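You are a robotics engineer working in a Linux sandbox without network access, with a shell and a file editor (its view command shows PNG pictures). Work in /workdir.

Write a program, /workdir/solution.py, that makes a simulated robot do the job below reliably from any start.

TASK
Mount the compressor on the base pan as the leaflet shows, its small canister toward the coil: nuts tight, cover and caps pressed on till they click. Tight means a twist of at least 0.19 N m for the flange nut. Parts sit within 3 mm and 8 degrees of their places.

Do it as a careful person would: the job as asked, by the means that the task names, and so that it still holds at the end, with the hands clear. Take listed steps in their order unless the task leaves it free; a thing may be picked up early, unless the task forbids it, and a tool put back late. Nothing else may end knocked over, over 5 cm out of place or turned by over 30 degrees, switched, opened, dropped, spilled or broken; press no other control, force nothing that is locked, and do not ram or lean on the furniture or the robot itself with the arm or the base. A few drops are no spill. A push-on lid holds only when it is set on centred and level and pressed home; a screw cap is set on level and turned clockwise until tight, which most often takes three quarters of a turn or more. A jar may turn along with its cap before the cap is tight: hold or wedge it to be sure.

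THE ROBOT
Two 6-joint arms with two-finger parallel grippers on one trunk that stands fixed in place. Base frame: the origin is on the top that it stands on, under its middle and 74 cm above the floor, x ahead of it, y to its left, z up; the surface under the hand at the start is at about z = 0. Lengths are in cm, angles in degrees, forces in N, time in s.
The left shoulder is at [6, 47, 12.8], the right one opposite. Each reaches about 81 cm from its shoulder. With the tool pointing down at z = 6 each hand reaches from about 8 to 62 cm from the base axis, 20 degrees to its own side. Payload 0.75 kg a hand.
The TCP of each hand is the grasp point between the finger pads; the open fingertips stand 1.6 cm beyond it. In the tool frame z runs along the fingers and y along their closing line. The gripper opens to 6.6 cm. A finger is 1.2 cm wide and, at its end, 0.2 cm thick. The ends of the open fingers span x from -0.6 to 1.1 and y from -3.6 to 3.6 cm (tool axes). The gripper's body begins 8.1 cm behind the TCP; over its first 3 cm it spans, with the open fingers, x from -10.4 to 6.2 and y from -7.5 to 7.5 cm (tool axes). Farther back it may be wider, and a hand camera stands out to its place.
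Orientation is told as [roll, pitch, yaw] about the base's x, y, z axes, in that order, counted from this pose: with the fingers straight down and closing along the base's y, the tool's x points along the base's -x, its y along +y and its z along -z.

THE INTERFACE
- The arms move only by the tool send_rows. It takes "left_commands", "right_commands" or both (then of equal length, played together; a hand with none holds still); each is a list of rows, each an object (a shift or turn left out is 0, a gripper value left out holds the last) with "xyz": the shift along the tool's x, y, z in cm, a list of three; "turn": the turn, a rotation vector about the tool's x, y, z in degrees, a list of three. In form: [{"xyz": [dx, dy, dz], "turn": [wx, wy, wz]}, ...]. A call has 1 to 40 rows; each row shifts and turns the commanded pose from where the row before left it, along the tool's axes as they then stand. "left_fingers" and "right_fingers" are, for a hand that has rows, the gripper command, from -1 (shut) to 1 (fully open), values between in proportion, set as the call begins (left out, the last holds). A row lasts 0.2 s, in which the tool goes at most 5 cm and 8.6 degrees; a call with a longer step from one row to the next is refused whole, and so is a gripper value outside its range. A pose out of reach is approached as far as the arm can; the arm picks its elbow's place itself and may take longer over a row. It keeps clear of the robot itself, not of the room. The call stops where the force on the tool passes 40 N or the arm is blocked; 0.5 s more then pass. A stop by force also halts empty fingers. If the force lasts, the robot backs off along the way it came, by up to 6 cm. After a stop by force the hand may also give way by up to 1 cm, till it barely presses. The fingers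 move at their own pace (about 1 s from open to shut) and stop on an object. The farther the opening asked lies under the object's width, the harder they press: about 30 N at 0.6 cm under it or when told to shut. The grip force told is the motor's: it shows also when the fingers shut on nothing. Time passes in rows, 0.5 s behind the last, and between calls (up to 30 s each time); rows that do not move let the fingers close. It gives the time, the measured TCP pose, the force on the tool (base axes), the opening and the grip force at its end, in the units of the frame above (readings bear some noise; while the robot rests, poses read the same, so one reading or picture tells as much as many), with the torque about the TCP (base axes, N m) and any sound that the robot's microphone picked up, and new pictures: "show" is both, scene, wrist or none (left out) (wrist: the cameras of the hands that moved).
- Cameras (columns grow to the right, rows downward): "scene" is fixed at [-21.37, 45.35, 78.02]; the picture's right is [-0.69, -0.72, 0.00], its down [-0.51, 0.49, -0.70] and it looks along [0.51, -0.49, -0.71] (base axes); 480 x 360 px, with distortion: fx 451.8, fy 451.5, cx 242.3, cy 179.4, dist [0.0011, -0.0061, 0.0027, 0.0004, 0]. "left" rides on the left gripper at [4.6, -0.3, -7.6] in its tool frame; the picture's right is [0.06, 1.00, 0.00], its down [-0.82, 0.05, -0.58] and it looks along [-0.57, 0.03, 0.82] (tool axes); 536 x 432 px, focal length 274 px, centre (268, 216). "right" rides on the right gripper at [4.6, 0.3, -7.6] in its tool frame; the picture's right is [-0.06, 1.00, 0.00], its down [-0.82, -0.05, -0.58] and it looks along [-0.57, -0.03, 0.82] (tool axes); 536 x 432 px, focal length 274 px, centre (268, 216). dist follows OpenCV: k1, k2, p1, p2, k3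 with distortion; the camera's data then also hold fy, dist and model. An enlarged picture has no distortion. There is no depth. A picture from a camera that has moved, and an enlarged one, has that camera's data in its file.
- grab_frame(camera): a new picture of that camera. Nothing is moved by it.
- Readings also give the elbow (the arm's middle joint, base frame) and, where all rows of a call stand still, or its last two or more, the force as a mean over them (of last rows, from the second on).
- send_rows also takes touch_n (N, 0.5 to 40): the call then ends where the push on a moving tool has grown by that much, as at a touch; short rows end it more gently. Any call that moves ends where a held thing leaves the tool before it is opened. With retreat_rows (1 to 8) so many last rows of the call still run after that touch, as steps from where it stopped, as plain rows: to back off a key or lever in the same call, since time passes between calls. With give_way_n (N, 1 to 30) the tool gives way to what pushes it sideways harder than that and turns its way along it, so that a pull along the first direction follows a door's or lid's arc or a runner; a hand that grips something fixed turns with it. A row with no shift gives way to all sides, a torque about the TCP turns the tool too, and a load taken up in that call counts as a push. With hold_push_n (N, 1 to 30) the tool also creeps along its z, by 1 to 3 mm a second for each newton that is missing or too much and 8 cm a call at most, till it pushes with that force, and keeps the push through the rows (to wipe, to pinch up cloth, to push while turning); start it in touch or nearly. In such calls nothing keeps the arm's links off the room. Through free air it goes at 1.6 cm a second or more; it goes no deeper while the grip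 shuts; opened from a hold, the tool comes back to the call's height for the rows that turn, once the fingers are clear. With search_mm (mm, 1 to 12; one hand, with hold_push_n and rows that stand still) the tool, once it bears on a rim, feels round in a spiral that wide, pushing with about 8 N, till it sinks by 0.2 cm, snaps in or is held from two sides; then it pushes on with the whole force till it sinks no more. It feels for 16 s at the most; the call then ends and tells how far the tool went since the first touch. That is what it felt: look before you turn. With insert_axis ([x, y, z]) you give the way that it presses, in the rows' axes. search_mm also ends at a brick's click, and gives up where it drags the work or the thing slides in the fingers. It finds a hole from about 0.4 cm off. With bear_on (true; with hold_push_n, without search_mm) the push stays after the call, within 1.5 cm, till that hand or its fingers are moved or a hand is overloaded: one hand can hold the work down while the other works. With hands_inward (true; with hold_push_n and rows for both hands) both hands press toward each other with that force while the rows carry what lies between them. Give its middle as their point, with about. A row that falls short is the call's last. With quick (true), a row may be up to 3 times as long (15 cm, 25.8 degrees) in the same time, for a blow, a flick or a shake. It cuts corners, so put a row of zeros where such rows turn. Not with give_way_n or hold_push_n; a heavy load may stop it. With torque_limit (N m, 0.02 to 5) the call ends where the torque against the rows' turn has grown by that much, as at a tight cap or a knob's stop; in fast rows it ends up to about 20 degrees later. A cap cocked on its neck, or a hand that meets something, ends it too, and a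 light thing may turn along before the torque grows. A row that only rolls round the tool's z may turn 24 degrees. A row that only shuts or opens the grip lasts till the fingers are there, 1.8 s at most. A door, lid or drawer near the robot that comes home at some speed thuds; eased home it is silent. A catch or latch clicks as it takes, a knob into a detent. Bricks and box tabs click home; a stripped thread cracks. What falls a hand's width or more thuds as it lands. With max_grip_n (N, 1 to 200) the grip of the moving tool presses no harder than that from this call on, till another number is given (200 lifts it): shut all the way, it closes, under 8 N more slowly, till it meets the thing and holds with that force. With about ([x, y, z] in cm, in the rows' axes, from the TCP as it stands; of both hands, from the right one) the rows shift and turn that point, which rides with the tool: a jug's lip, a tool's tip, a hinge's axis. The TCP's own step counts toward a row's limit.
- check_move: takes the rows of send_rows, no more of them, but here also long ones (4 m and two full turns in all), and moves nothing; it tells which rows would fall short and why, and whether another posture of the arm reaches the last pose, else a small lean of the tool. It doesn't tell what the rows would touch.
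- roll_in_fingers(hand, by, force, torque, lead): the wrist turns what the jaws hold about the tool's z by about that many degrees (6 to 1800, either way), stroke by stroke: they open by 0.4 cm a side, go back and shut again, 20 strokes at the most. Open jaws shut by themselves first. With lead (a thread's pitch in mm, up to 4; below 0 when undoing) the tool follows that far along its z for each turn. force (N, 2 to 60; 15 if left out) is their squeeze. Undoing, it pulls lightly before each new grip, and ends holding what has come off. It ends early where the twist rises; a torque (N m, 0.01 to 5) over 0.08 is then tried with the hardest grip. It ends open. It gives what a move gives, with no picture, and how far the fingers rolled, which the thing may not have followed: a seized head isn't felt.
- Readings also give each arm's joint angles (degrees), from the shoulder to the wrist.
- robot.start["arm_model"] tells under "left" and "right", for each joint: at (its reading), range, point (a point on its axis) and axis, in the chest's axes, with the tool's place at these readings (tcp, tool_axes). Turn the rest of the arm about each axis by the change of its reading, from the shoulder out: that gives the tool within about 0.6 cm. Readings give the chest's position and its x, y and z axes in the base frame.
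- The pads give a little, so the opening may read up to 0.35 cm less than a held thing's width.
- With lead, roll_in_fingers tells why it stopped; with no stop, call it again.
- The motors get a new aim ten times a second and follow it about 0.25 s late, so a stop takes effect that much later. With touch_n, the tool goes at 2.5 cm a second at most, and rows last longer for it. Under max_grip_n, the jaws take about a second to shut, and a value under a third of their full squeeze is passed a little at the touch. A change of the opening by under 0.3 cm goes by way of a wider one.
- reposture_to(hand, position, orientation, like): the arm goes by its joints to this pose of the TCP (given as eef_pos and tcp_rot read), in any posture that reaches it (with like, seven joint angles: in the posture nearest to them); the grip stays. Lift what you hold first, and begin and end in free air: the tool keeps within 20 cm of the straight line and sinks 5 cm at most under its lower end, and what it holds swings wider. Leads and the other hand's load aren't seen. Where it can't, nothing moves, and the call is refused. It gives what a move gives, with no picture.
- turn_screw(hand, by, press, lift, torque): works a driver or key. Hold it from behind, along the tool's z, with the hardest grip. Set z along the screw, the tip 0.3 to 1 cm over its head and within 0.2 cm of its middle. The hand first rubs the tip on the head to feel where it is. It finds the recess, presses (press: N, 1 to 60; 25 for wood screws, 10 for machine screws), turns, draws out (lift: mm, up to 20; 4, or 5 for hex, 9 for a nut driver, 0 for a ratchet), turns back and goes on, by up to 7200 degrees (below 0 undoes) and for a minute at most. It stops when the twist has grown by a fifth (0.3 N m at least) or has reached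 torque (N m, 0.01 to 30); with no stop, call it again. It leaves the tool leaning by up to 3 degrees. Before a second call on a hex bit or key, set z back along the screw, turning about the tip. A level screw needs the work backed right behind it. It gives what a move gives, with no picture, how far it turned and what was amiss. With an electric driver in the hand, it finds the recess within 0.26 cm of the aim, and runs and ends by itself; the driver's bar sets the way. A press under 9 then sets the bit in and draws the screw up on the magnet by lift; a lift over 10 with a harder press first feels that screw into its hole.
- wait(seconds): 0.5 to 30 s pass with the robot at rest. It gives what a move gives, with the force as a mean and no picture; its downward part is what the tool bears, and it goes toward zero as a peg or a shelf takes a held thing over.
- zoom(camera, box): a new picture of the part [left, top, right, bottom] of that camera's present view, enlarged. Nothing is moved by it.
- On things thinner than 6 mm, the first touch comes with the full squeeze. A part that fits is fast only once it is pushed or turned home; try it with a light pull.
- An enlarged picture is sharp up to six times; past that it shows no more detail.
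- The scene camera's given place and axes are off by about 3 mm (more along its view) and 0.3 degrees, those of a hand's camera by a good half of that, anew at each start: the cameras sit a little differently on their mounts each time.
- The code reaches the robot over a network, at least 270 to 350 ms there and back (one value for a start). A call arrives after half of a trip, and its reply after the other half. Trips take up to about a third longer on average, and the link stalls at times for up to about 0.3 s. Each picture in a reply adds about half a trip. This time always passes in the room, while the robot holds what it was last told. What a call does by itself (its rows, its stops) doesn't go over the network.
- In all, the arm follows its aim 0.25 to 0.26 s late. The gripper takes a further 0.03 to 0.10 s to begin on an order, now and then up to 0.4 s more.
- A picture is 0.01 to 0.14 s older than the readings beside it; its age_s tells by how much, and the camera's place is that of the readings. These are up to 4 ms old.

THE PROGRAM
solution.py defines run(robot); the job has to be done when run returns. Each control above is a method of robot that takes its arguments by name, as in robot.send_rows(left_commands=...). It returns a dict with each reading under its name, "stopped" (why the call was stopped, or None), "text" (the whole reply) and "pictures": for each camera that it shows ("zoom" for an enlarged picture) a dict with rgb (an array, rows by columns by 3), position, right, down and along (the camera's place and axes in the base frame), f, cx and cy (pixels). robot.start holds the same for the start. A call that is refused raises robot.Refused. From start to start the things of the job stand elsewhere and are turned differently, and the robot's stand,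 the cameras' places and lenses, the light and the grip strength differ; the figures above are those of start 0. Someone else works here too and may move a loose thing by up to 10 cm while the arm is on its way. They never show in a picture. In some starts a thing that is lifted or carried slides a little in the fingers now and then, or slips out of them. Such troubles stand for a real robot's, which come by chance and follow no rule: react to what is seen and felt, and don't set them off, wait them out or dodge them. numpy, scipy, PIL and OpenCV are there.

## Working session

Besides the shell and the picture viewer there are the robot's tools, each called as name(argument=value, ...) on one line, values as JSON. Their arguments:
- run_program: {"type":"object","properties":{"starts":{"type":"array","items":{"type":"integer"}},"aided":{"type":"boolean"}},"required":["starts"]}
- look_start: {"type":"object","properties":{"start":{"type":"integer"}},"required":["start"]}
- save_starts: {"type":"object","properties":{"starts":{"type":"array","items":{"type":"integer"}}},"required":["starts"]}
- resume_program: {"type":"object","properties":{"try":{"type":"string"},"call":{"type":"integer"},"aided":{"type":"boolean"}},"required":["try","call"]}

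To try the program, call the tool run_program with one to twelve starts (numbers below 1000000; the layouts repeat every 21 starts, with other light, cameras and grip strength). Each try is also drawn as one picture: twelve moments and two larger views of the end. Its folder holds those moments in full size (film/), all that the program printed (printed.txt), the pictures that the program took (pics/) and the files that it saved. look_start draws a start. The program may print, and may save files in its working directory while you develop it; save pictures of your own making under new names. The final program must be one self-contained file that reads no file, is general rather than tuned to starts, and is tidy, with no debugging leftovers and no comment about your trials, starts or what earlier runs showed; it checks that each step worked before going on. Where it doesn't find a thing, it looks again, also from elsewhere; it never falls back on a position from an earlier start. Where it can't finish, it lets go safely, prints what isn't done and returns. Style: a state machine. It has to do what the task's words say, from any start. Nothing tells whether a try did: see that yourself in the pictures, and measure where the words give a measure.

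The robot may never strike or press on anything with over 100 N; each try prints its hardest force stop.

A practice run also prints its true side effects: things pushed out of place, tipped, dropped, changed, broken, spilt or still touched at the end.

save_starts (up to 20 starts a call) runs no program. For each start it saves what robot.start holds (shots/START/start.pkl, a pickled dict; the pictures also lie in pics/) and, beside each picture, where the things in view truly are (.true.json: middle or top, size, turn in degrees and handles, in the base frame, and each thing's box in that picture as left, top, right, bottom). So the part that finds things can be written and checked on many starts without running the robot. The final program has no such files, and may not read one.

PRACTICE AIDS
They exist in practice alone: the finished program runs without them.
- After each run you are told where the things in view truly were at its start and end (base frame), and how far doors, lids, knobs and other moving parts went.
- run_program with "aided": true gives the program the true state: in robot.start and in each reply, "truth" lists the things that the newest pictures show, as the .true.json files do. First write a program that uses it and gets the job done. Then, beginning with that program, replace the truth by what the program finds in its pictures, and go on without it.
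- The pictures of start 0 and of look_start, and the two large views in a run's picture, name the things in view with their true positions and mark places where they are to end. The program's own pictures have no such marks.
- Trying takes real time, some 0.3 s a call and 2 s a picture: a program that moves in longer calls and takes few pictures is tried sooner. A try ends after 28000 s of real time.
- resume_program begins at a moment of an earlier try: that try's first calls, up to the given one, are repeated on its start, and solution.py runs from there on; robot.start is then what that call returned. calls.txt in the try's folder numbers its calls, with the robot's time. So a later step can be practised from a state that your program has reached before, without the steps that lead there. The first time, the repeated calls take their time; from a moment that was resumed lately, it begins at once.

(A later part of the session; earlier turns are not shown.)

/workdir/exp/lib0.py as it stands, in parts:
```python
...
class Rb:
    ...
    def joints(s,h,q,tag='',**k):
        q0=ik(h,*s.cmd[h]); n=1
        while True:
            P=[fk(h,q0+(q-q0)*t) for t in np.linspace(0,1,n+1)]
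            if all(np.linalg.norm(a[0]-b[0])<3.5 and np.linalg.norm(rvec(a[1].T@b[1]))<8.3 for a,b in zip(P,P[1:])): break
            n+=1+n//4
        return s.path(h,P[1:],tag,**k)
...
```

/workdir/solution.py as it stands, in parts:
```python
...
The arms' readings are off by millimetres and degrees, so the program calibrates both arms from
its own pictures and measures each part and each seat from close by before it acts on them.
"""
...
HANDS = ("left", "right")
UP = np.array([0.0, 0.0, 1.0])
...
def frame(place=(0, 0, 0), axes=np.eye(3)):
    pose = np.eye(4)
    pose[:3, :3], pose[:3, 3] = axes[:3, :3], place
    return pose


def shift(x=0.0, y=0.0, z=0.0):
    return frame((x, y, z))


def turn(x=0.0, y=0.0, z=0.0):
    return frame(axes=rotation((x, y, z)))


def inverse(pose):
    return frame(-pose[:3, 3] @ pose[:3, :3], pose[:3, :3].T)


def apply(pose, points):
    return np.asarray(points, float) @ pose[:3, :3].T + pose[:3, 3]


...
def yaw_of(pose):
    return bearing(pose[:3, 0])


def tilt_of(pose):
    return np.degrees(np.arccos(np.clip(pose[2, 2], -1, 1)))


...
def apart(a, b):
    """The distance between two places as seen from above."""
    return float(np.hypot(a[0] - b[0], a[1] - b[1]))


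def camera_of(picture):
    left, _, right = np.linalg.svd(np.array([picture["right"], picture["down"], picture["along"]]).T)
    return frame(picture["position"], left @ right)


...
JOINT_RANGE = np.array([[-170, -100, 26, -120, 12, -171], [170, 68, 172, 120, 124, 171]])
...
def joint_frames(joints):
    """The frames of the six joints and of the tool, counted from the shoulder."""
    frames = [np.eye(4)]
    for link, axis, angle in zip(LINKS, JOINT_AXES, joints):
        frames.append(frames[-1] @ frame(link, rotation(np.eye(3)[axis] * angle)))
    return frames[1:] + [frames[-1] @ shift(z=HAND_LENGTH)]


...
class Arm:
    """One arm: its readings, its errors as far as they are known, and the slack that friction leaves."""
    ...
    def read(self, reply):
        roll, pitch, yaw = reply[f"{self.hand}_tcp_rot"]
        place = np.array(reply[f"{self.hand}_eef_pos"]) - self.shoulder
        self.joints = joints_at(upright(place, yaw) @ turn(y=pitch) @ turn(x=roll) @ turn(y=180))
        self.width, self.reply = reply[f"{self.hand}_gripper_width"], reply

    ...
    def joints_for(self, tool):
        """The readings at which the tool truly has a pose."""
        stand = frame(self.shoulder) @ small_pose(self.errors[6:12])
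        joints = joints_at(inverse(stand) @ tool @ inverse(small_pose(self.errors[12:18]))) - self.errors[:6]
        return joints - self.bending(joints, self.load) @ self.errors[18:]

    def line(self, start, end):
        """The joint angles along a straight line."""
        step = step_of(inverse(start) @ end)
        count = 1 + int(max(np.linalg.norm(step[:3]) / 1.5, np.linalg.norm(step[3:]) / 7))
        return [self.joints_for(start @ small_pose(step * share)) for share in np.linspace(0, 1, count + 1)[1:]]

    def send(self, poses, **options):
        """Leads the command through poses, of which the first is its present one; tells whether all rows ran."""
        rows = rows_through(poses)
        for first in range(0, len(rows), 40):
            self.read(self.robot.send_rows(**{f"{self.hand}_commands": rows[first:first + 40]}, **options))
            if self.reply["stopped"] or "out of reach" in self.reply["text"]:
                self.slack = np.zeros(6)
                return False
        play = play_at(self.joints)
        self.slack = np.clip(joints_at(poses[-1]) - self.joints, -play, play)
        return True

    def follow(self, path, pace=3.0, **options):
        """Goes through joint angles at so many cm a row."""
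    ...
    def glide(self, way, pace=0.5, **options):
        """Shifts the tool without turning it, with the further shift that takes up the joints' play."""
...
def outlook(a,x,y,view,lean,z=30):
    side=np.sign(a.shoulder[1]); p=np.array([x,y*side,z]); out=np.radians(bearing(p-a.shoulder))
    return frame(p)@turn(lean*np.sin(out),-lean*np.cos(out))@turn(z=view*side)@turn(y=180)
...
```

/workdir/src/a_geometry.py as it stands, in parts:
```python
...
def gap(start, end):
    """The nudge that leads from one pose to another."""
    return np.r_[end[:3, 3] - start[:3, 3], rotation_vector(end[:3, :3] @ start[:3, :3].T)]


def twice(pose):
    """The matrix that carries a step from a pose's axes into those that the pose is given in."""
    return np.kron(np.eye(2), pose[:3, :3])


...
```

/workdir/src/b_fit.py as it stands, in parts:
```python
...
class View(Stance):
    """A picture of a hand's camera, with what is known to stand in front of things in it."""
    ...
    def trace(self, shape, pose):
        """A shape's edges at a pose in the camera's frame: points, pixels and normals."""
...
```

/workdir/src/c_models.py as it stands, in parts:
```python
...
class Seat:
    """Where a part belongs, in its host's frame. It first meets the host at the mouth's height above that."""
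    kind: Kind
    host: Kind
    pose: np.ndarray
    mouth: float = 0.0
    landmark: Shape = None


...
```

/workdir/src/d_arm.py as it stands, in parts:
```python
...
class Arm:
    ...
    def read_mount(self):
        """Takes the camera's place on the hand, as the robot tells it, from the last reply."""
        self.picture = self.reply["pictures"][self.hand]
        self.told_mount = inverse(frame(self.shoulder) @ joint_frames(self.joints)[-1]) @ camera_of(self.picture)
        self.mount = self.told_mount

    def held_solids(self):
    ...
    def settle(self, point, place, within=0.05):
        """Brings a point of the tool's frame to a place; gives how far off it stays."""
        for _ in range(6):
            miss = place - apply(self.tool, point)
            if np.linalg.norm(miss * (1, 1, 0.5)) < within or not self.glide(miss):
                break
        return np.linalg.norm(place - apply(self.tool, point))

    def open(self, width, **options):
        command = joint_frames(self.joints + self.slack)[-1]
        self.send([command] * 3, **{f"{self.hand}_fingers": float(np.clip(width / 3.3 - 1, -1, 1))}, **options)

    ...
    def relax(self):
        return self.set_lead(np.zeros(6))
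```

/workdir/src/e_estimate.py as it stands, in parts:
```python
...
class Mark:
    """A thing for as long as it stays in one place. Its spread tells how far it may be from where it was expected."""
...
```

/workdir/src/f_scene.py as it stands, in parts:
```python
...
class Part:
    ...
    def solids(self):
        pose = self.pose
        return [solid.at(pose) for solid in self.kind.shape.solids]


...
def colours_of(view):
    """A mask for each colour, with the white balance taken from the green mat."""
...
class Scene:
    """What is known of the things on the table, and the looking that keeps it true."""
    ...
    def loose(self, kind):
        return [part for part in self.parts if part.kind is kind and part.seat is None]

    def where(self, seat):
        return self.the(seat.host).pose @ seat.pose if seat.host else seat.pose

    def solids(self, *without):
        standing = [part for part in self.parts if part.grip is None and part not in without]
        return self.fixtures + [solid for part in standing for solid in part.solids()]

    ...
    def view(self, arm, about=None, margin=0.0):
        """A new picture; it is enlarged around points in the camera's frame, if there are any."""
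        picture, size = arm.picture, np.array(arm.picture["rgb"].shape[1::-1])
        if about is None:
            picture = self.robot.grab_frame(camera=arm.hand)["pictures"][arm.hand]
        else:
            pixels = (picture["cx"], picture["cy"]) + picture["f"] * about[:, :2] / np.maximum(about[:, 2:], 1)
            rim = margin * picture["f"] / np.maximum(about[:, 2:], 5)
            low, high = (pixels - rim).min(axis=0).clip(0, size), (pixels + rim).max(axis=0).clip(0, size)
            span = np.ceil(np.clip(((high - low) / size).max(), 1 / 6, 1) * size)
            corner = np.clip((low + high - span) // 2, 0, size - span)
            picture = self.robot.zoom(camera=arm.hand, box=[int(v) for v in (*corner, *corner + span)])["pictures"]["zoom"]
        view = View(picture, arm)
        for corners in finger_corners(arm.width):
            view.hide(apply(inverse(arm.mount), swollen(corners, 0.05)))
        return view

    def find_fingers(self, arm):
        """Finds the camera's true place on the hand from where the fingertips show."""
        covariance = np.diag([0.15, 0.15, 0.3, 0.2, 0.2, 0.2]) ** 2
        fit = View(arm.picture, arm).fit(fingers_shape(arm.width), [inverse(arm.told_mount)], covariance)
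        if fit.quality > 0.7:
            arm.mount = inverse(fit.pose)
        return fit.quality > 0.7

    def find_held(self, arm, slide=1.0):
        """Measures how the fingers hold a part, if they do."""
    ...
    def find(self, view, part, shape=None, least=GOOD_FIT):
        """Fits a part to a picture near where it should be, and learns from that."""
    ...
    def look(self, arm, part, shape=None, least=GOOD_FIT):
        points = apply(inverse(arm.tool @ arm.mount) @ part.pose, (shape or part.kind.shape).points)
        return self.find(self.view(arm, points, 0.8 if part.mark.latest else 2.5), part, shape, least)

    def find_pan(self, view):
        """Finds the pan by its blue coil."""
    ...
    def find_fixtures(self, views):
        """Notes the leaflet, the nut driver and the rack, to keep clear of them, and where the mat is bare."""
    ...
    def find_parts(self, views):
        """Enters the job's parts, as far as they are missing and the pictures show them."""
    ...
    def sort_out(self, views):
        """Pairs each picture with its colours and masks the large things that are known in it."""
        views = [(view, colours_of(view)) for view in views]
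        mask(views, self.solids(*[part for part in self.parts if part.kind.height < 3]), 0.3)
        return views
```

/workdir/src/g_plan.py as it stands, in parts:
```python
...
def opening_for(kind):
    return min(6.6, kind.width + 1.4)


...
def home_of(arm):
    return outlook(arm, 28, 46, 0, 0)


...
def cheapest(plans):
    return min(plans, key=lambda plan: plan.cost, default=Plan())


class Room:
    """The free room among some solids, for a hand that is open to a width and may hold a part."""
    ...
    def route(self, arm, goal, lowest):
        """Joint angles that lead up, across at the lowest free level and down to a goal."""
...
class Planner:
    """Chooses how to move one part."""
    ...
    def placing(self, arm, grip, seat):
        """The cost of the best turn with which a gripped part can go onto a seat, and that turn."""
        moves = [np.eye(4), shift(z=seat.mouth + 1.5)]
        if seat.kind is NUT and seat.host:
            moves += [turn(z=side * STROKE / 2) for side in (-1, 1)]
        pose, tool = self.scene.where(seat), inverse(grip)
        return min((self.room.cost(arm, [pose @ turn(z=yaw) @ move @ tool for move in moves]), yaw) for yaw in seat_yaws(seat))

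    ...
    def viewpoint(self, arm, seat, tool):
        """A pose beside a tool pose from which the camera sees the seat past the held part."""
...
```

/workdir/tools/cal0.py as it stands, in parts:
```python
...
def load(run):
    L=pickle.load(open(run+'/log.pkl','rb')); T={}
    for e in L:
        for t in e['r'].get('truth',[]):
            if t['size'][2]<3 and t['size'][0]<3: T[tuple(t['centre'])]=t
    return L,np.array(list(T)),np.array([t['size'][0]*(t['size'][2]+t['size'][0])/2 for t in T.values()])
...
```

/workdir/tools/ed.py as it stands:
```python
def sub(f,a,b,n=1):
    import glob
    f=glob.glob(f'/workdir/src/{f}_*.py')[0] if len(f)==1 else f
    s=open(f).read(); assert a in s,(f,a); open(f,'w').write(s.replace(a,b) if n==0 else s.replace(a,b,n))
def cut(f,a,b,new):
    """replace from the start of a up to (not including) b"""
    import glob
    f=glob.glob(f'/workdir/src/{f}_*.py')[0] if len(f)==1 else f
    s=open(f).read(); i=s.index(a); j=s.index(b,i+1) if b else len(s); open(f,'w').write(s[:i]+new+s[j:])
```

```bash
cd /workdir && cat > src/h_job.py <<'E'
# ---------------------------------------------------------------- the job

OUTLOOKS = ((30, 42, 10, 0), (33, 40, 170, 15), (22, 20, -70, 5), (16, 10, -15, 15), (38, 14, -150, 25))
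HIGH, LOW = 16.0, 5.5
ORIGIN = np.zeros(3)


class Setback(Exception):
    """A step did not work out."""


class Job:
    """The state machine. Each state is a method that returns the next one."""

    def __init__(self, robot):
        self.arms = [Arm(robot, hand) for hand in HANDS]
        self.scene = Scene(robot, self.arms)
        self.arm, self.part, self.goal, self.plan, self.yaw = self.arms[0], None, None, None, 0.0

    def run(self):
        state = self.survey
        while state:
            state = self.step(state)

    def step(self, state):
        try:
            return state()
        except Setback as setback:
            print(f"{state.__name__}: {setback}")
            return None

    # ------------------------------------------------------------ moves that several states share

    def travel(self, arm, goal, lowest=0.0):
        path = Room(self.scene.solids(), arm.width, arm.held).route(arm, goal, lowest)
        if path is None:
            raise Setback("there is no free way")
        if not arm.follow(path):
            raise Setback("the arm was stopped on its way")

    def travel_to(self, tool, lowest=0.0):
        near = apart(tool[:3, 3], self.arm.tool[:3, 3]) < 5
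        self.travel(self.arm, np.clip(self.arm.joints_for(tool), *JOINT_RANGE), 0.0 if near else lowest)

    def use(self, arm):
        if arm is not self.arm:
            self.travel(self.arm, home_of(self.arm), HIGH)
        self.arm = arm

    def lower(self, point, place, step=0.3):
        """Brings a point of the tool down to a place step by step; gives how far above it the point stops."""
        arm, heights = self.arm, []
        arm.lead = arm.slack
        while True:
            way = place - apply(arm.tool, point)
            heights.append(-way[2])
            stalled = len(heights) > 3 and heights[-4] - heights[-1] < 0.25 * step
            if heights[-1] < 0.06 or stalled or not arm.glide(np.clip(way, (-0.15, -0.15, -step), 0.15), pace=0.2):
                return heights[-1]

    def rise(self, height):
        tool = self.arm.tool
        self.arm.follow([np.clip(self.arm.joints_for(shift(z=lift) @ tool), *JOINT_RANGE) for lift in np.arange(0.25, height + 0.1, 0.25)])

    @property
    def planner(self):
        return Planner(self.scene, self.arms, self.part)

    @property
    def target(self):
        return self.scene.where(self.plan.seat) @ turn(z=self.yaw)

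    # ------------------------------------------------------------ states

    def survey(self):
        scene, views = self.scene, []
        for arm in self.arms:
            arm.follow([arm.joints - (0, 8, 0, 0, 0, 0), home_of(arm)])
            arm.open(6.6, show="wrist")
            arm.read_mount()
            scene.find_fingers(arm)
        for arm in self.arms:
            for place in OUTLOOKS:
                arm.follow([outlook(arm, *place)])
                views.append(scene.view(arm))
            arm.follow([home_of(arm)])
        for view in sorted(views, key=lambda view: -np.sum(colours_of(view)["blue"] & (view.clear > 0)))[:6]:
            scene.find(view, scene.the(PAN)) if scene.the(PAN) else scene.find_pan(view)
        views = scene.sort_out(views)
        scene.find_fixtures(views)
        scene.find_parts(views)
        return self.choose

    def choose(self):
        taken = [part.seat for part in self.scene.parts]
        seats = [seat for seat in SEATS if seat not in taken]
        if not seats:
            return self.finish
        self.goal = seats[0]
        self.plan = cheapest([Planner(self.scene, self.arms, part).plan(self.goal) for part in self.scene.loose(self.goal.kind)])
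        if self.plan.part is None:
            raise Setback("no plan")
        self.part = self.plan.part
        return self.approach

    def approach(self):
        self.use(self.plan.arm)
        arm, part = self.arm, self.part
        arm.open(6.6)
        hover = shift(z=HOVER) @ part.pose @ inverse(self.plan.grip)
        self.travel_to(hover, HIGH)
        if not self.scene.look(arm, part):
            raise Setback("part not seen")
        self.plan = self.planner.plan(self.goal)
        change = gap(hover, shift(z=HOVER) @ part.pose @ inverse(self.plan.grip))
        return self.grasp if self.plan.arm is arm and np.linalg.norm(change / np.repeat([2, 12], 3)) < 1 else self.approach

    def grasp(self):
        arm, part, grip = self.arm, self.part, self.plan.grip
        above = min(part.kind.height - part.kind.hold, 2.6) + 0.7
        arm.open(opening_for(part.kind))
        self.travel_to(shift(z=above + 0.5) @ part.pose @ inverse(grip))
        if not self.scene.look(arm, part):
            raise Setback("part not seen")
        pinch = apply(part.pose @ inverse(grip), PINCH)
        arm.settle(PINCH, pinch + above * UP, 0.12)
        if self.lower(PINCH, pinch, 0.6) > 0.25 or arm.settle(PINCH, pinch) > 0.25:
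            raise Setback("the fingers did not get round the part")
        arm.open(0)
        part.grip, arm.held = inverse(arm.tool) @ part.pose, part
        part.grip[1, 3] = 0
        if not -0.45 < arm.width - part.kind.width < 0.3 or not self.scene.find_held(arm):
            raise Setback("the fingers missed the part")
        return self.carry

    def carry(self):
        arm, part, seat = self.arm, self.part, self.plan.seat
        arm.load = part.kind.load
        self.rise(2.5)
        if not self.scene.find_held(arm):
            raise Setback("the part slipped")
        self.yaw = self.planner.placing(arm, part.grip, seat)[1]
        tool = shift(z=seat.mouth + 1.5) @ self.target @ inverse(part.grip)
        self.travel_to(self.planner.viewpoint(arm, seat, tool) if seat.host else tool, LOW + part.kind.hold)
        return self.align

    def align(self):
        arm, part, seat = self.arm, self.part, self.plan.seat
        for _ in range(4):
            if not self.scene.find_held(arm):
                raise Setback("the part slipped")
            if seat.host and not self.scene.look(arm, self.scene.the(seat.host), seat.landmark):
                raise Setback("seat not seen")
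            pose = arm.tool @ part.grip
            miss = gap(pose, self.target)[3:]
            if np.linalg.norm(miss / (1.5, 1.5, 0.5 if part.kind is COMPRESSOR else 1.5)) < 1:
                break
            arm.follow(arm.line(arm.tool, frame(pose[:3, 3], self.target) @ inverse(part.grip)))
        arm.settle(part.grip[:3, 3], self.target[:3, 3] + (seat.mouth + 1.0) * UP, 0.1)
        arm.settle(part.grip[:3, 3], self.target[:3, 3] + (seat.mouth + 0.4) * UP, 0.04)
        return self.insert

    def insert(self):
        arm, part = self.arm, self.part
        short = self.lower(part.grip[:3, 3], self.target[:3, 3])
        print("short", round(short, 2))
        if part.kind is NUT and self.plan.seat.host:
            return self.tighten
        return self.release

    def tighten(self):
        return None

    def release(self):
        arm, part, seat = self.arm, self.part, self.plan.seat
        arm.relax()
        self.scene.find_held(arm)
        pose = arm.tool @ part.grip
        arm.open(opening_for(part.kind))
        part.mark, part.grip, arm.held, arm.load = Mark(pose, (0.2, 0.2, 0.2, 1.5, 1.5, 1.5)), None, None, 0.0
        self.rise(3)
        return self.check

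    def check(self):
        part, seat = self.part, self.plan.seat
        if not self.scene.look(self.arm, part):
            raise Setback("part not seen")
        print("off", gap(self.target, part.pose).round(2))
        part.seat = seat if seat.host else None
        return self.choose

    def finish(self):
        self.travel(self.arm, home_of(self.arm), HIGH)


def run(robot):
    Job(robot).run()
E
cat > tools/z_dev.py <<'E'


# ================================================================ development wrapper
import pickle, os, time as _time, base64, zlib, builtins, traceback, io
np.set_printoptions(suppress=True, precision=2, linewidth=200)
class DevRobot:
    def __init__(s, robot):
        s.r, s.start, s.Refused, s.n, s.t, s.truth = robot, robot.start, robot.Refused, 0, 0, []
    def __getattr__(s, name):
        def call(**k):
            s.n += 1
            r = getattr(s.r, name)(**k)
            s.t = r.get("time_s", s.t)
            if r.get("truth") and r.get("pictures"): s.truth = r["truth"]
            if name == "send_rows":
                h = "left" if "left_commands" in k else "right"
                extra = [l for l in r["text"].split("\n") if not l.startswith(("left_", "right_", "time_s", "chest"))]
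                CALLS.write(f"{s.n} t{s.t} {h[0]} rows{len(k[h+'_commands'])} {np.sum([c['xyz']+c['turn'] for c in k[h+'_commands']],0)} { {a:b for a,b in k.items() if 'commands' not in a} } pos{r[h+'_eef_pos']} F{r[h+'_force']} T{r[h+'_torque']} w{r[h+'_gripper_width']} g{r[h+'_grip_force']} {r['stopped']} {extra}\n"); CALLS.flush()
                if r["stopped"] or any(w in r["text"].lower() for w in ("sound", "short", "reach", "heard", "click", "thud")): log("   !!", r["stopped"], extra)
            return r
        return call
def log(*a):
    LOG.write(f"[{DEV.n} {DEV.t:.0f}s] " + " ".join(str(x) for x in a) + "\n"); LOG.flush()
def print(*a):
    log("PRINT", *a); builtins.print(*a)
_fit = View.fit
def _dev_fit(self, shape, guesses, covariance, keep=4):
    fit = _fit(self, shape, guesses, covariance, keep)
    world = self.camera @ fit.pose
    name = next((k.name for k in globals().values() if isinstance(k, Kind) and k.shape is shape), "landmark")
    kind = next((k for k in globals().values() if isinstance(k, Kind) and k.shape is shape), None)
    extra = ""
    if kind and DEV.truth:
        mid = apply(world, (0, 0, kind.height / 2)); c = [t for t in DEV.truth if kind.name.split()[-1] in t["name"]]
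        if c:
            t = min(c, key=lambda t: apart(t["centre"], mid)); extra = f"truth{t['centre']} yaw{t['yaw']} tilt{t['tilt']} err{mid - t['centre']}"
    log(f"   fit {name} q{fit.quality:.2f} shown{fit.shown:.2f} at{world[:3,3]} yaw{yaw_of(world):.1f} tilt{tilt_of(world):.1f} moved{twice(self.camera) @ gap(fit.guess, fit.pose)}", extra)
    im = np.ascontiguousarray(self.rgb.clip(0, 255).astype(np.uint8)); im[self.clear == 0] = im[self.clear == 0] // 2 + np.array([0, 0, 60], np.uint8)
    for u in self.trace(shape, fit.pose)[1]:
        x, y = np.floor(u).astype(int)
        if 0 <= x < im.shape[1] and 0 <= y < im.shape[0]: im[y:y+2, x:x+2] = (255, 0, 255)
    cv2.putText(im, f"{DEV.n} {name} q{fit.quality:.2f} s{fit.shown:.2f}", (3, 18), 0, .6, (255, 255, 0), 1, cv2.LINE_AA)
    cv2.imwrite(f"fit_{DEV.n:04d}.jpg", im[..., ::-1], [cv2.IMWRITE_JPEG_QUALITY, 88])
    return fit
View.fit = _dev_fit
_settle = Arm.settle
def _dev_settle(self, point, place, *a, **k):
    n = DEV.n; r = _settle(self, point, place, *a, **k); log("   settle", DEV.n - n, "miss", place - apply(self.tool, point), "q", self.joints.round(0)); return r
Arm.settle = _dev_settle
_glide = Arm.glide
def _dev_glide(self, way, *a, **k):
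    before = self.tool; r = _glide(self, way, *a, **k); CALLS.write(f"      glide {way} went {gap(before, self.tool)} lead {self.lead}\n"); return r
Arm.glide = _dev_glide
def _named():
    d = {n: v for n, v in globals().items() if isinstance(v, (Kind, type)) and (not isinstance(v, type) or v.__module__ == Job.__module__)}
    d.update({f"seat{i}": s for i, s in enumerate(SEATS)}); d["robot"] = DEV; return d
class _P(pickle.Pickler):
    def persistent_id(s, o): return s.names.get(id(o))
class _U(pickle.Unpickler):
    def persistent_load(s, n): return _named()[n]
_step = Job.step
def _dev_step(self, state):
    name = state.__name__; kind = self.goal.kind.name if self.goal else ""
    plan = self.plan
    log("STATE", name, kind, self.arm.hand, f"w{self.arm.width}", f"cost{plan.cost:.1f} lean{np.degrees(np.arcsin(plan.grip[0,2])):.0f} to {'seat%d' % SEATS.index(plan.seat) if plan.seat.host else plan.seat.pose[:3,3]}" if name in ("approach", "grasp") and plan.part else "", f"cpu{_time.process_time() - T0:.0f}")
    with open(f"ck_{DEV.n:04d}_{name}.pkl", "wb") as f:
        p = _P(f); p.names = {id(v): n for n, v in _named().items()}; p.dump((self, name, DEV.n))
    if STOP(self, name): return None
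    return _step(self, state)
Job.step = _dev_step
def STOP(job, name): return False
RESUME = None
def run(robot):
    global DEV, LOG, CALLS, T0
    DEV, LOG, CALLS, T0 = DevRobot(robot), open("log.txt", "w"), open("moves.txt", "w"), _time.process_time()
    try:
        if RESUME:
            job, name, DEV.n = _U(io.BytesIO(zlib.decompress(base64.b64decode(RESUME)))).load()
            for k, v in vars(Job(type("R", (), {"start": dict(robot.start, pictures={a.hand: a.picture for a in job.arms}), "Refused": robot.Refused})())).items(): vars(job).setdefault(k, DEV if k == "robot" else v)
            state = getattr(job, name)
            while state: state = job.step(state)
        else:
            Job(DEV).run()
    except Exception:
        log(traceback.format_exc()); raise
E
cat > tools/build.py <<'E'
"""build.py [final] [checkpoint.pkl] [extra.py ...]"""
import sys,glob,base64,zlib
src=''.join(open(f).read().rstrip()+'\n\n\n' for f in sorted(glob.glob('/workdir/src/[a-y]_*.py'))).rstrip()+'\n'
if 'final' not in sys.argv:
    src+=open('/workdir/tools/z_dev.py').read()
    for a in sys.argv[1:]:
        src+=f"\nRESUME = {base64.b64encode(zlib.compress(open(a,'rb').read()))!r}\n" if a.endswith('.pkl') else '\n'+open(a).read()
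compile(src,'solution.py','exec'); open('/workdir/solution.py','w').write(src); print(len(src),'chars',src.count('\n'),'lines')
E
python3 - <<'E'
exec(open('/workdir/tools/ed.py').read())
# keep only the lens data of the first picture
sub('d','''        self.picture = self.reply["pictures"][self.hand]
        self.told_mount = inverse(frame(self.shoulder) @ joint_frames(self.joints)[-1]) @ camera_of(self.picture)
''','''        picture = self.reply["pictures"][self.hand]
        self.lens = picture["f"], np.array([picture["cx"], picture["cy"]]), np.array(picture["rgb"].shape[1::-1])
        self.told_mount = inverse(frame(self.shoulder) @ joint_frames(self.joints)[-1]) @ camera_of(picture)
''')
sub('f','''        picture, size = arm.picture, np.array(arm.picture["rgb"].shape[1::-1])
''','''        focal, centre, size = arm.lens
''')
sub('f','''(picture["cx"], picture["cy"]) + picture["f"] * about''','centre + focal * about'); sub('f','margin * picture["f"]','margin * focal')
sub('f','View(arm.picture, arm)','View(arm.reply["pictures"][arm.hand], arm)')
sub('/workdir/tools/z_dev.py','''            for k, v in vars(Job(type("R", (), {"start": dict(robot.start, pictures={a.hand: a.picture for a in job.arms}), "Refused": robot.Refused})())).items(): vars(job).setdefault(k, DEV if k == "robot" else v)
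''','''            keep, Arm.read_mount = Arm.read_mount, lambda s: None
            fresh = Job(DEV); Arm.read_mount = keep
            for old, new in [(job, fresh), (job.scene, fresh.scene), *zip(job.arms, fresh.arms)]:
                for k, v in vars(new).items(): vars(old).setdefault(k, v)
''')
E
python3 tools/build.py
```

```text
73519 chars 1534 lines
```

run_program(starts=[8], aided=true)

```text
start 8: the program ran to its end; ended at 125 s after 68 calls; force stops 0; side effects: none; picture: runs/014_start8/film.png
truly, at the start (base frame, cm): compressor middle [29.0, 24.8, 6.4], turned -174.0 degrees; rubber grommet middle [14.2, -3.3, 0.8], turned -8.0 degrees; rubber grommet middle [13.5, -29.0, 0.8], turned 123.0 degrees; rubber grommet middle [9.4, -18.3, 0.8], turned -144.0 degrees; overload protector middle [18.1, 41.0, 0.7], turned 86.0 degrees; flange nut middle [30.8, -20.0, 0.5], turned -156.0 degrees; flange nut middle [30.9, -33.8, 0.5], turned -163.0 degrees; flange nut middle [17.3, -17.1, 0.5], turned 56.0 degrees; terminal cover middle [11.5, 13.4, 1.2], turned -146.0 degrees; red pipe cap middle [36.8, 38.2, 0.8], turned -4.0 degrees; blue pipe cap middle [31.7, 42.9, 0.8], turned 107.0 degrees; nut driver middle [33.0, -39.0, 9.3], turned -90.0 degrees; base pan middle [31.0, 0.0, 3.9], turned -90.0 degrees; leaflet middle [61.0, -10.7, 13.3], turned -81.0 degrees
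truly, at the end (base frame, cm): compressor middle [29.0, 24.8, 6.4], turned -174.0 degrees; rubber grommet middle [14.2, -3.3, 0.8], turned -8.0 degrees; rubber grommet middle [29.9, 3.3, 1.5], turned 19.0 degrees; rubber grommet middle [9.4, -18.3, 0.8], turned -144.0 degrees; overload protector middle [18.1, 41.0, 0.7], turned 86.0 degrees; flange nut middle [30.8, -20.0, 0.5], turned -156.0 degrees; flange nut middle [30.9, -33.8, 0.5], turned -163.0 degrees; flange nut middle [17.3, -17.1, 0.5], turned 56.0 degrees; terminal cover middle [11.5, 13.4, 1.2], turned -146.0 degrees; blue pipe cap middle [31.7, 42.9, 0.8], turned 107.0 degrees; base pan middle [31.8, 1.0, 3.9], turned -93.0 degrees; leaflet middle [61.0, -10.7, 13.3], turned -81.0 degrees; nut driver middle [33.0, -39.0, 9.3], turned -90.0 degrees
short 3.16
check: part not seen
```

```bash
cd /workdir && cat > tools/fits.py <<'E'
"""fits.py rundir [from [to]] | n n n : montage"""
import sys,glob,cv2,numpy as np
d=glob.glob(f'/workdir/runs/{sys.argv[1]}*')[0]; fs=sorted(glob.glob(d+'/fit_*.jpg')); num=lambda f:int(f[-8:-4])
sel=[]
for a in sys.argv[2:]:
    lo,hi=(a.split('-')+[a])[:2]; sel+=[f for f in fs if int(lo)<=num(f)<=int(hi)]
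cols=4 if len(sel)>6 else 3; k=1400/cols/536 if len(sel)>2 else 1
ims=[cv2.resize(cv2.imread(f),(int(536*k),int(432*k)),interpolation=cv2.INTER_AREA) for f in sel[:20]]; cols=min(cols,len(ims))
while len(ims)%cols: ims.append(ims[0]*0)
cv2.imwrite('/workdir/tmp/m.png',np.vstack([np.hstack(ims[i:i+cols]) for i in range(0,len(ims),cols)]))
E
cat runs/014_start8/log.txt; python3 tools/fits.py 014 27-200; tail -62 runs/014_start8/moves.txt | cut -c1-230
```

```text
[0 0s] STATE survey  left w6.6  cpu0
[2 4s]    fit landmark q1.00 shown1.00 at[27.78 46.13 30.5 ] yaw-180.0 tilt179.5 moved[-0.16 -0.01  0.49  0.07 -0.03 -0.16] 
[4 7s]    fit landmark q1.00 shown1.00 at[ 27.87 -45.95  29.92] yaw179.8 tilt179.8 moved[-0.07  0.02 -0.13  0.07  0.06 -0.18] 
[26 53s]    fit base pan q0.68 shown1.00 at[31.04 -0.68  0.38] yaw-1.2 tilt1.9 moved[-0.57  0.28  0.38  0.6  -1.78 -1.15] truth[31.0, 0.0, 3.9] yaw-90.0 tilt0 err[-0.09 -0.72  0.38]
[26 53s]    fit base pan q0.66 shown0.99 at[31.63 -0.28  0.01] yaw4.9 tilt3.4 moved[ 1.52  0.58  0.01 -2.08 -2.67  4.88] truth[31.0, 0.0, 3.9] yaw-90.0 tilt0 err[ 0.45 -0.14  0.  ]
[26 53s]    fit base pan q0.73 shown0.99 at[30.68  0.03 -0.16] yaw0.8 tilt0.2 moved[ 0.18  0.21 -0.16 -0.21  0.02 -0.1 ] truth[31.0, 0.0, 3.9] yaw-90.0 tilt0 err[-0.32  0.04 -0.16]
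[26 53s]    fit base pan q0.66 shown1.00 at[30.97 -0.11  0.23] yaw1.5 tilt0.2 moved[ 0.34 -0.22  0.23 -0.23  0.05  0.05] truth[31.0, 0.0, 3.9] yaw-90.0 tilt0 err[-0.03 -0.09  0.23]
[26 53s]    fit base pan q0.63 shown0.82 at[31.31  0.13  0.01] yaw0.9 tilt0.2 moved[ 0.33  0.11  0.01  0.15 -0.11 -0.03] truth[31.0, 0.0, 3.9] yaw-90.0 tilt0 err[0.31 0.12 0.01]
[26 53s]    fit base pan q0.73 shown0.06 at[31.52 -0.25  0.3 ] yaw0.8 tilt0.3 moved[ 0.48 -0.26  0.3  -0.27 -0.01 -0.11] truth[31.0, 0.0, 3.9] yaw-90.0 tilt0 err[ 0.52 -0.23  0.3 ]
[26 53s]    fit nut rack q1.00 shown1.00 at[ 24.48 -24.98   0.32] yaw0.7 tilt0.5 moved[ 0.48  0.02  0.32 -0.46  0.05  0.7 ] 
[26 53s]    fit nut rack q1.00 shown1.00 at[ 24.34 -24.88   0.18] yaw0.7 tilt0.4 moved[-0.04  0.06  0.18 -0.31 -0.04 -0.02] 
[26 53s]    fit nut rack q1.00 shown1.00 at[ 24.37 -24.85   0.19] yaw0.8 tilt0.2 moved[ 0.01 -0.03  0.19 -0.03  0.21  0.09] 
[26 53s]    fit compressor q0.54 shown0.46 at[29.02 24.36  0.07] yaw-83.4 tilt0.1 moved[  0.02   1.86   0.07   0.11  -0.06 -23.37] truth[29.0, 24.8, 6.4] yaw-174.0 tilt0 err[ 0.01 -0.45  0.07]
[26 53s]    fit compressor q0.65 shown0.71 at[28.81 23.9  -0.09] yaw-83.3 tilt0.1 moved[-0.2  -0.09 -0.09 -0.14  0.06  0.1 ] truth[29.0, 24.8, 6.4] yaw-174.0 tilt0 err[-0.19 -0.89 -0.09]
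[26 53s]    fit compressor q0.62 shown1.00 at[29.1  23.94 -0.08] yaw-83.3 tilt0.0 moved[ 0.21 -0.02 -0.08 -0.06 -0.   -0.07] truth[29.0, 24.8, 6.4] yaw-174.0 tilt0 err[ 0.09 -0.85 -0.08]
[26 53s] STATE choose  left w6.6  cpu7
[26 53s] STATE approach grommet left w6.6 cost1.5 lean10 to seat0 cpu9
[31 74s]    fit grommet q0.69 shown1.00 at[ 13.87 -29.22   0.23] yaw0.0 tilt0.2 moved[ 0.12 -0.12  0.23 -0.09  0.21  0.02] truth[13.5, -29.0, 0.8] yaw123.0 tilt0 err[ 0.37 -0.21  0.23]
[31 74s] STATE grasp grommet right w6.62 cost1.4 lean10 to seat0 cpu9
[34 78s]    fit grommet q0.74 shown1.00 at[ 13.92 -29.21  -0.  ] yaw-0.0 tilt0.2 moved[ 0.07 -0.01 -0.01  0.15  0.04 -0.03] truth[13.5, -29.0, 0.8] yaw123.0 tilt0 err[ 0.42 -0.22 -0.  ]
[36 81s]    settle 2 miss [-0.01  0.07  0.04] q [ 66.  -8. 139.  -1.  62.   1.]
[41 87s]    settle 2 miss [ 0.    0.01 -0.  ] q [ 66.  -5. 141.  -1.  57.   1.]
[43 89s]    fit grommet q0.75 shown0.75 at[ 14.02 -29.26   0.1 ] yaw0.1 tilt0.9 moved[-0.04 -0.05  0.07  0.79 -0.08  0.05] truth[13.6, -29.0, 0.8] yaw123.0 tilt0 err[ 0.42 -0.27  0.1 ]
[43 89s] STATE carry grommet right w2.25  cpu10
[45 92s]    fit grommet q0.74 shown0.75 at[ 13.96 -29.37   2.43] yaw-0.3 tilt0.7 moved[ 0.    0.    0.02  0.1  -0.06 -0.  ] truth[13.6, -29.1, 3.1] yaw123.0 tilt1 err[ 0.37 -0.28  0.13]
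[46 99s] STATE align grommet right w2.25  cpu10
[47 99s]    fit grommet q0.71 shown0.74 at[30.11  3.05  3.98] yaw150.8 tilt1.0 moved[-0.01 -0.01  0.   -0.03 -0.01  0.01] truth[29.5, 3.5, 4.6] yaw-86.0 tilt1 err[ 0.61 -0.43  0.18]
[48 99s]    fit landmark q0.98 shown1.00 at[31.58 -0.4   0.16] yaw0.4 tilt0.4 moved[ 0.62 -0.22  0.16 -0.01  0.41 -0.31] 
[53 106s]    settle 5 miss [0.05 0.06 0.04] q [  66.   44.   54.   -9.   74. -148.]
[59 113s]    settle 6 miss [-0.05 -0.   -0.04] q [  66.   44.   55.   -9.   73. -148.]
[59 113s] STATE insert grommet right w2.25  cpu11
[63 118s] PRINT short 3.16
[63 118s] STATE release grommet right w2.25  cpu11
[65 119s]    fit grommet q0.72 shown0.73 at[32.04  5.17  3.51] yaw151.3 tilt1.1 moved[ 0.   -0.   -0.01  0.05 -0.09  0.  ] truth[31.9, 5.4, 4.3] yaw-86.0 tilt2 err[ 0.12 -0.23  0.01]
[67 124s] STATE check grommet right w3.76  cpu11
[68 124s]    fit grommet q0.20 shown1.00 at[31.09  3.93  3.79] yaw151.2 tilt1.1 moved[-0.94 -1.06  0.31  0.11  0.04 -0.19] truth[29.9, 3.3, 1.5] yaw19.0 tilt180 err[1.17 0.63 3.09]
[68 124s] PRINT check: part not seen
16 t31.6 r rows2 [-2.28  4.22 -0.13 -0.1  -0.3  10.  ] {} pos[29.92, -41.9, 29.85] F[-5.0, -1.3, -5.0] T[-0.02, 0.05, 0.08] w6.62 g0.0 None ["right joints allow a turn about the tool's z of: [150.0, -190.0]"]
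18 t36.9 r rows20 [  -1.32   -1.39    0.41    8.7    -2.6  -196.1 ] {} pos[32.9, -39.91, 30.01] F[4.9, 1.5, 3.8] T[-0.02, 0.09, -0.08] w6.62 g0.0 None ["right joints allow a turn about the tool's z of: [340.0, 0.0]"]
20 t41.1 r rows15 [-16.1   -3.43   0.52  -5.7   -5.6  116.7 ] {} pos[21.88, -19.82, 29.73] F[-3.7, -5.6, -6.3] T[0.08, -0.04, 0.09] w6.62 g0.0 None ["right joints allow a turn about the tool's z of: [180.0, -160.0]"]
22 t43.7 r rows7 [-2.72 10.75  1.11 -7.   -7.1  55.5 ] {} pos[15.63, -9.65, 29.51] F[-0.8, -7.4, -4.8] T[-0.13, -0.04, 0.04] w6.62 g0.0 None ["right joints allow a turn about the tool's z of: [110.0, -230.0]"]
24 t48.3 r rows17 [   0.68  -15.63    2.59    8.6    -3.   -136.6 ] {} pos[37.85, -13.76, 29.28] F[-7.8, -6.4, -5.0] T[-0.03, 0.16, -0.03] w6.62 g0.1 None ["right joints allow a turn about the tool's z of: [280.0, -70.0]"]
26 t53.3 r rows19 [ 32.03   5.17  -5.67 -13.2   21.6  148.8 ] {} pos[28.23, -46.04, 29.51] F[4.9, 0.2, 3.7] T[-0.04, -0.06, 0.1] w6.62 g0.0 None ["right joints allow a turn about the tool's z of: [170.0, -170.0]"]
27 t63.0 l rows3 [-0.26  0.27 -0.45 -1.5  -0.6   2.7 ] {} pos[27.74, 46.46, 29.78] F[-3.4, 0.7, -5.0] T[-0.05, -0.03, 0.08] w6.6 g0.1 None ["left joints allow a turn about the tool's z of: [170.0, -170.0]"]
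28 t64.2 r rows2 [0. 0. 0. 0. 0. 0.] {'right_fingers': 1.0} pos[28.1, -46.08, 29.43] F[3.6, 0.0, 1.6] T[-0.04, -0.03, 0.05] w6.62 g0.1 None ["right joints allow a turn about the tool's z of: [170.0, -170.0]"]
29 t73.0 r rows40 [  0.65  23.91  20.76  10.    11.6  -64.6 ] {} pos[14.24, -29.0, 9.02] F[0.1, 2.0, 3.5] T[-0.04, 0.06, -0.09] w6.62 g0.0 None ["right joints allow a turn about the tool's z of: [170.0, -170.0]"]
30 t74.0 r rows1 [-0.25  0.05  1.27  0.    0.   -0.1 ] {} pos[14.18, -29.06, 7.68] F[-0.2, 1.0, 3.4] T[-0.02, 0.05, -0.01] w6.62 g0.0 None ["right joints allow a turn about the tool's z of: [170.0, -170.0]"]
32 t76.4 r rows2 [0. 0. 0. 0. 0. 0.] {'right_fingers': 0.14242424242424256} pos[14.14, -29.14, 7.51] F[0.3, 0.5, 1.9] T[0.07, 0.01, 0.01] w3.82 g0.2 None ["right joints allow a turn about the tool's z of: [170.0, -170.0]"]
33 t78.0 r rows4 [-0.58 -0.1   3.35 -0.8   0.2  -0.7 ] {} pos[14.23, -29.18, 4.31] F[0.9, 1.3, 1.7] T[-0.08, -0.03, 0.0] w3.82 g0.0 None ["right joints allow a turn about the tool's z of: [170.0, -170.0]"]
35 t79.7 r rows1 [-0.76 -0.08  0.04  0.    0.    0.  ] {} pos[14.34, -29.2, 3.87] F[-3.9, -5.4, -0.4] T[-0.09, 0.04, -0.13] w3.82 g0.1 None ["right joints allow a turn about the tool's z of: [170.0, -170.0]"]
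      glide [ 0.17  0.23 -0.25] went [ 0.12 -0.02 -0.45 -0.86  0.5  -0.03] lead [-0.34 -0.47 -1.13  0.59  0.27 -0.49]
36 t80.7 r rows1 [-0.13  0.25 -0.26  0.    0.    0.  ] {} pos[14.42, -29.0, 4.02] F[-1.3, -4.7, -1.5] T[0.07, -0.02, 0.08] w3.82 g0.1 None ["right joints allow a turn about the tool's z of: [170.0, -170.0]"]
      glide [0.07 0.27 0.19] went [ 0.08  0.2   0.15  0.09 -0.03 -0.09] lead [ 0.24 -0.56 -1.18  0.71  0.52 -0.09]
37 t82.3 r rows4 [0.37 0.05 1.17 0.   0.   0.  ] {} pos[14.38, -28.91, 3.37] F[1.4, 0.3, 3.0] T[-0.08, 0.02, 0.1] w3.82 g0.0 None ["right joints allow a turn about the tool's z of: [170.0, -170.0]"]
      glide [-0.01  0.07 -0.6 ] went [-0.03  0.09 -0.64  0.79 -0.43  0.04] lead [ 0.23  0.11  0.6   0.1  -0.19  0.32]
38 t83.9 r rows4 [-0.07 -0.25  0.68  0.    0.    0.  ] {} pos[14.4, -29.04, 2.62] F[-1.3, 2.0, 4.0] T[-0.03, 0.02, -0.11] w3.82 g0.1 None ["right joints allow a turn about the tool's z of: [170.0, -170.0]"]
      glide [ 0.   -0.04 -0.6 ] went [ 0.04 -0.13 -0.75  0.03  0.04 -0.17] lead [-0.13  0.05  0.48 -0.13 -0.01 -0.01]
39 t85.1 r rows2 [-0.1   0.27  0.49  0.    0.    0.  ] {} pos[14.34, -28.98, 2.12] F[1.3, 0.3, 3.7] T[-0.05, 0.02, 0.11] w3.82 g0.0 None ["right joints allow a turn about the tool's z of: [170.0, -170.0]"]
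      glide [-0.03  0.09 -0.36] went [-0.05  0.06 -0.5  -0.1   0.02  0.07] lead [ 0.3  -0.07  0.62  0.   -0.13  0.43]
40 t86.1 r rows1 [-0.53 -0.07 -0.44  0.    0.    0.  ] {} pos[14.32, -28.99, 2.17] F[-2.7, -5.7, -0.5] T[0.07, -0.02, 0.0] w3.82 g0.0 None ["right joints allow a turn about the tool's z of: [170.0, -170.0]"]
      glide [0.02 0.03 0.14] went [-0.03 -0.01  0.04 -0.67  0.23  0.04] lead [ 0.03  0.04 -0.39  0.05  0.07  0.14]
41 t87.1 r rows1 [-0.05 -0.19 -0.15  0.    0.    0.  ] {} pos[14.37, -28.95, 2.26] F[-3.8, -4.3, -0.8] T[0.1, -0.02, -0.09] w3.82 g0.2 None ["right joints allow a turn about the tool's z of: [170.0, -170.0]"]
      glide [0.05 0.05 0.09] went [ 0.05  0.04  0.09  0.    0.01 -0.09] lead [-0.32  0.01 -0.47 -0.07  0.17 -0.23]
42 t88.7 r rows2 [0. 0. 0. 0. 0. 0.] {'right_fingers': -1.0} pos[14.44, -28.94, 2.29] F[-1.3, -2.9, 0.9] T[-0.01, 0.06, 0.02] w2.25 g33.4 None ["right joints allow a turn about the tool's z of: [170.0, -170.0]"]
44 t92.1 r rows10 [ 0.5  -0.09 -2.63  0.1  -0.3   0.3 ] {} pos[14.48, -29.04, 4.58] F[-1.7, 1.0, -5.7] T[0.06, -0.06, -0.05] w2.25 g33.5 None ["right joints allow a turn about the tool's z of: [170.0, -170.0]"]
46 t99.2 r rows28 [  -9.46  -24.63   -3.27   18.1     2.4  -149.9 ] {} pos[29.43, 2.81, 5.75] F[-3.9, -11.3, -1.1] T[-0.04, 0.08, -0.13] w2.25 g33.3 None ["right joints allow a turn about the tool's z of: [320.0, -30.0]"]
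49 t102.3 r rows6 [3.02 0.58 0.93 0.   0.   0.  ] {} pos[31.46, 4.51, 5.3] F[-8.1, -15.8, -1.3] T[0.01, 0.0, -0.06] w2.25 g33.4 None ["right joints allow a turn about the tool's z of: [320.0, -20.0]"]
      glide [2.35 1.76 0.41] went [ 2.05  1.7  -0.44 -0.31  0.04  0.96] lead [-0.48 -0.64 -0.32 -0.01 -0.59 -0.08]
50 t103.5 r rows2 [ 0.45  0.21 -0.86  0.    0.    0.  ] {} pos[32.23, 4.44, 6.07] F[-5.6, -10.8, -1.4] T[0.08, -0.03, -0.03] w2.25 g32.9 None ["right joints allow a turn about the tool's z of: [320.0, -20.0]"]
      glide [0.31 0.06 0.85] went [ 0.78 -0.07  0.77  0.2  -0.12 -0.35] lead [-0.02 -0.78 -0.4   0.02 -0.13 -0.07]
51 t104.5 r rows1 [-0.52 -0.41 -0.32  0.    0.    0.  ] {} pos[32.05, 4.53, 6.06] F[4.1, 8.1, 0.4] T[-0.05, 0.05, 0.06] w2.25 g33.0 None ["right joints allow a turn about the tool's z of: [320.0, -20.0]"]
      glide [-0.47  0.13  0.07] went [-0.18  0.09 -0.01 -0.    0.    0.1 ] lead [ 0.46 -1.64  0.8  -0.08 -0.38  0.57]
52 t105.5 r rows1 [-0.18 -0.19 -0.14  0.    0.    0.  ] {} pos[31.61, 4.59, 5.83] F[6.1, 13.0, 0.0] T[-0.03, 0.07, 0.06] w2.25 g33.2 None ["right joints allow a turn about the tool's z of: [320.0, -20.0]"]
      glide [-0.29  0.04  0.08] went [-0.45  0.06 -0.23 -0.34  0.14  0.06] lead [ 0.29 -1.97  0.84 -0.05 -0.46  0.47]
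53 t106.5 r rows1 [ 0.58  0.42 -0.1   0.    0.    0.  ] {} pos[31.72, 4.52, 6.11] F[-4.5, -8.0, -2.9] T[0.06, -0.05, -0.07] w2.25 g32.9 None ["right joints allow a turn about the tool's z of: [320.0, -20.0]"]
      glide [ 0.16 -0.01  0.32] went [ 0.11 -0.07  0.28 -0.14  0.02 -0.  ] lead [-0.25 -1.27 -0.36  0.08 -0.19 -0.16]
54 t107.8 r rows2 [-0.34  0.1   0.82  0.    0.    0.  ] {} pos[31.84, 4.64, 5.75] F[3.7, 9.9, 1.1] T[-0.09, 0.07, -0.03] w2.25 g32.5 None ["right joints allow a turn about the tool's z of: [320.0, -20.0]"]
      glide [ 0.05  0.06 -0.56] went [ 0.12  0.12 -0.35  0.54 -0.23  0.12] lead [-0.21 -1.57  1.11  0.02 -0.74  0.13]
55 t108.8 r rows1 [-0.26 -0.32 -0.02  0.    0.    0.  ] {} pos[31.84, 4.49, 5.47] F[4.9, 10.7, 0.5] T[-0.08, 0.09, 0.04] w2.25 g32.9 None ["right joints allow a turn about the tool's z of: [320.0, -20.0]"]
      glide [-0.08 -0.08 -0.21] went [ 0.   -0.15 -0.28 -0.12  0.16 -0.11] lead [ 0.3  -1.64  0.82 -0.13 -0.49  0.54]
56 t109.8 r rows1 [ 0.05 -0.33  0.28  0.    0.    0.  ] {} pos[31.78, 4.51, 5.47] F[-2.3, -9.9, -0.7] T[0.03, 0.04, 0.08] w2.25 g33.0 None ["right joints allow a turn about the tool's z of: [320.0, -20.0]"]
      glide [-0.08  0.08  0.08] went [-0.06  0.02 -0.    0.06 -0.07 -0.1 ] lead [ 0.44 -0.78 -0.23 -0.08 -0.22  0.52]
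57 t110.8 r rows1 [ 0.   -0.05  0.02  0.    0.    0.  ] {} pos[31.73, 4.6, 5.56] F[-5.3, -13.3, -1.1] T[0.06, 0.0, 0.06] w2.25 g32.8 None ["right joints allow a turn about the tool's z of: [320.0, -20.0]"]
      glide [-0.02  0.06  0.08] went [-0.05  0.09  0.09 -0.    0.    0.01] lead [ 0.39 -0.81  0.04 -0.08 -0.46  0.52]
58 t111.8 r rows1 [ 0.07  0.51 -0.31  0.    0.    0.  ] {} pos[31.72, 4.6, 5.57] F[0.2, 3.9, -0.8] T[0.01, 0.0, -0.05] w2.25 g33.0 None ["right joints allow a turn about the tool's z of: [320.0, -20.0]"]
      glide [ 0.03 -0.03 -0.01] went [-0.01 -0.    0.01  0.06 -0.08 -0.  ] lead [-0.08 -1.52  0.69  0.04 -0.39  0.  ]
59 t112.7 r rows1 [0.06 0.17 0.08 0.   0.   0.  ] {} pos[31.81, 4.57, 5.58] F[3.8, 7.7, 1.0] T[-0.02, 0.03, -0.09] w2.25 g33.0 None ["right joints allow a turn about the tool's z of: [320.0, -20.0]"]
      glide [ 0.04 -0.03 -0.03] went [ 0.09 -0.03  0.01  0.   -0.    0.  ] lead [-0.17 -1.57  0.91  0.05 -0.58 -0.06]
60 t113.9 r rows2 [-0.36 -0.47  0.36  0.    0.    0.  ] {} pos[31.81, 4.56, 5.42] F[4.6, 11.3, 5.2] T[-0.08, 0.02, 0.05] w2.25 g33.2 None ["right joints allow a turn about the tool's z of: [320.0, -20.0]"]
      glide [-0.05 -0.   -0.3 ] went [-0.   -0.01 -0.16  0.12 -0.16 -0.01] lead [ 0.24 -0.2   0.57  0.1  -0.22  0.25]
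61 t115.1 r rows2 [-0.17 -0.12  0.38  0.    0.    0.  ] {} pos[31.81, 4.57, 5.41] F[2.3, 3.1, 5.0] T[-0.06, 0.09, 0.03] w2.25 g33.4 None ["right joints allow a turn about the tool's z of: [320.0, -20.0]"]
      glide [-0.06  0.   -0.3 ] went [-0.    0.01 -0.01  0.25 -0.17 -0.29] lead [ 0.33  0.12  0.73  0.19 -0.42  0.08]
62 t116.3 r rows2 [-0.13 -0.03  0.33  0.    0.    0.  ] {} pos[31.82, 4.6, 5.39] F[2.9, 5.8, 8.7] T[-0.1, 0.03, 0.01] w2.25 g33.2 None ["right joints allow a turn about the tool's z of: [320.0, -20.0]"]
      glide [-0.07 -0.01 -0.3 ] went [ 0.01  0.03 -0.02  0.26 -0.18  0.01] lead [ 0.35  0.34  0.91  0.24 -0.51  0.12]
63 t117.5 r rows2 [-0.13 -0.01  0.2   0.    0.    0.  ] {} pos[31.83, 4.63, 5.39] F[2.7, 5.5, 9.4] T[-0.07, 0.07, 0.01] w2.25 g33.1 None ["right joints allow a turn about the tool's z of: [320.0, -20.0]"]
      glide [-0.08 -0.05 -0.3 ] went [ 0.01  0.03  0.    0.33 -0.12 -0.07] lead [ 0.39  0.48  1.05  0.23 -0.44  0.1 ]
64 t118.9 r rows3 [ 0.76  0.29 -0.92  0.2   1.    0.4 ] {} pos[31.82, 4.66, 5.4] F[-0.7, -3.2, 0.0] T[0.07, -0.1, 0.0] w2.25 g32.9 None ["right joints allow a turn about the tool's z of: [320.0, -20.0]"]
66 t120.9 r rows2 [0. 0. 0. 0. 0. 0.] {'right_fingers': 0.14242424242424256} pos[31.77, 4.69, 5.4] F[-0.4, -0.1, 0.8] T[0.05, -0.04, -0.01] w3.76 g0.1 None ["right joints allow a turn about the tool's z of: [320.0, -20.0]"]
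67 t124.1 r rows12 [ 1.11  0.   -4.04  0.7   1.    0.  ] {} pos[31.8, 4.65, 8.01] F[-0.1, -0.6, -4.8] T[0.05, -0.05, -0.04] w3.76 g0.0 None ["right joints allow a turn about the tool's z of: [320.0, -20.0]"]
```

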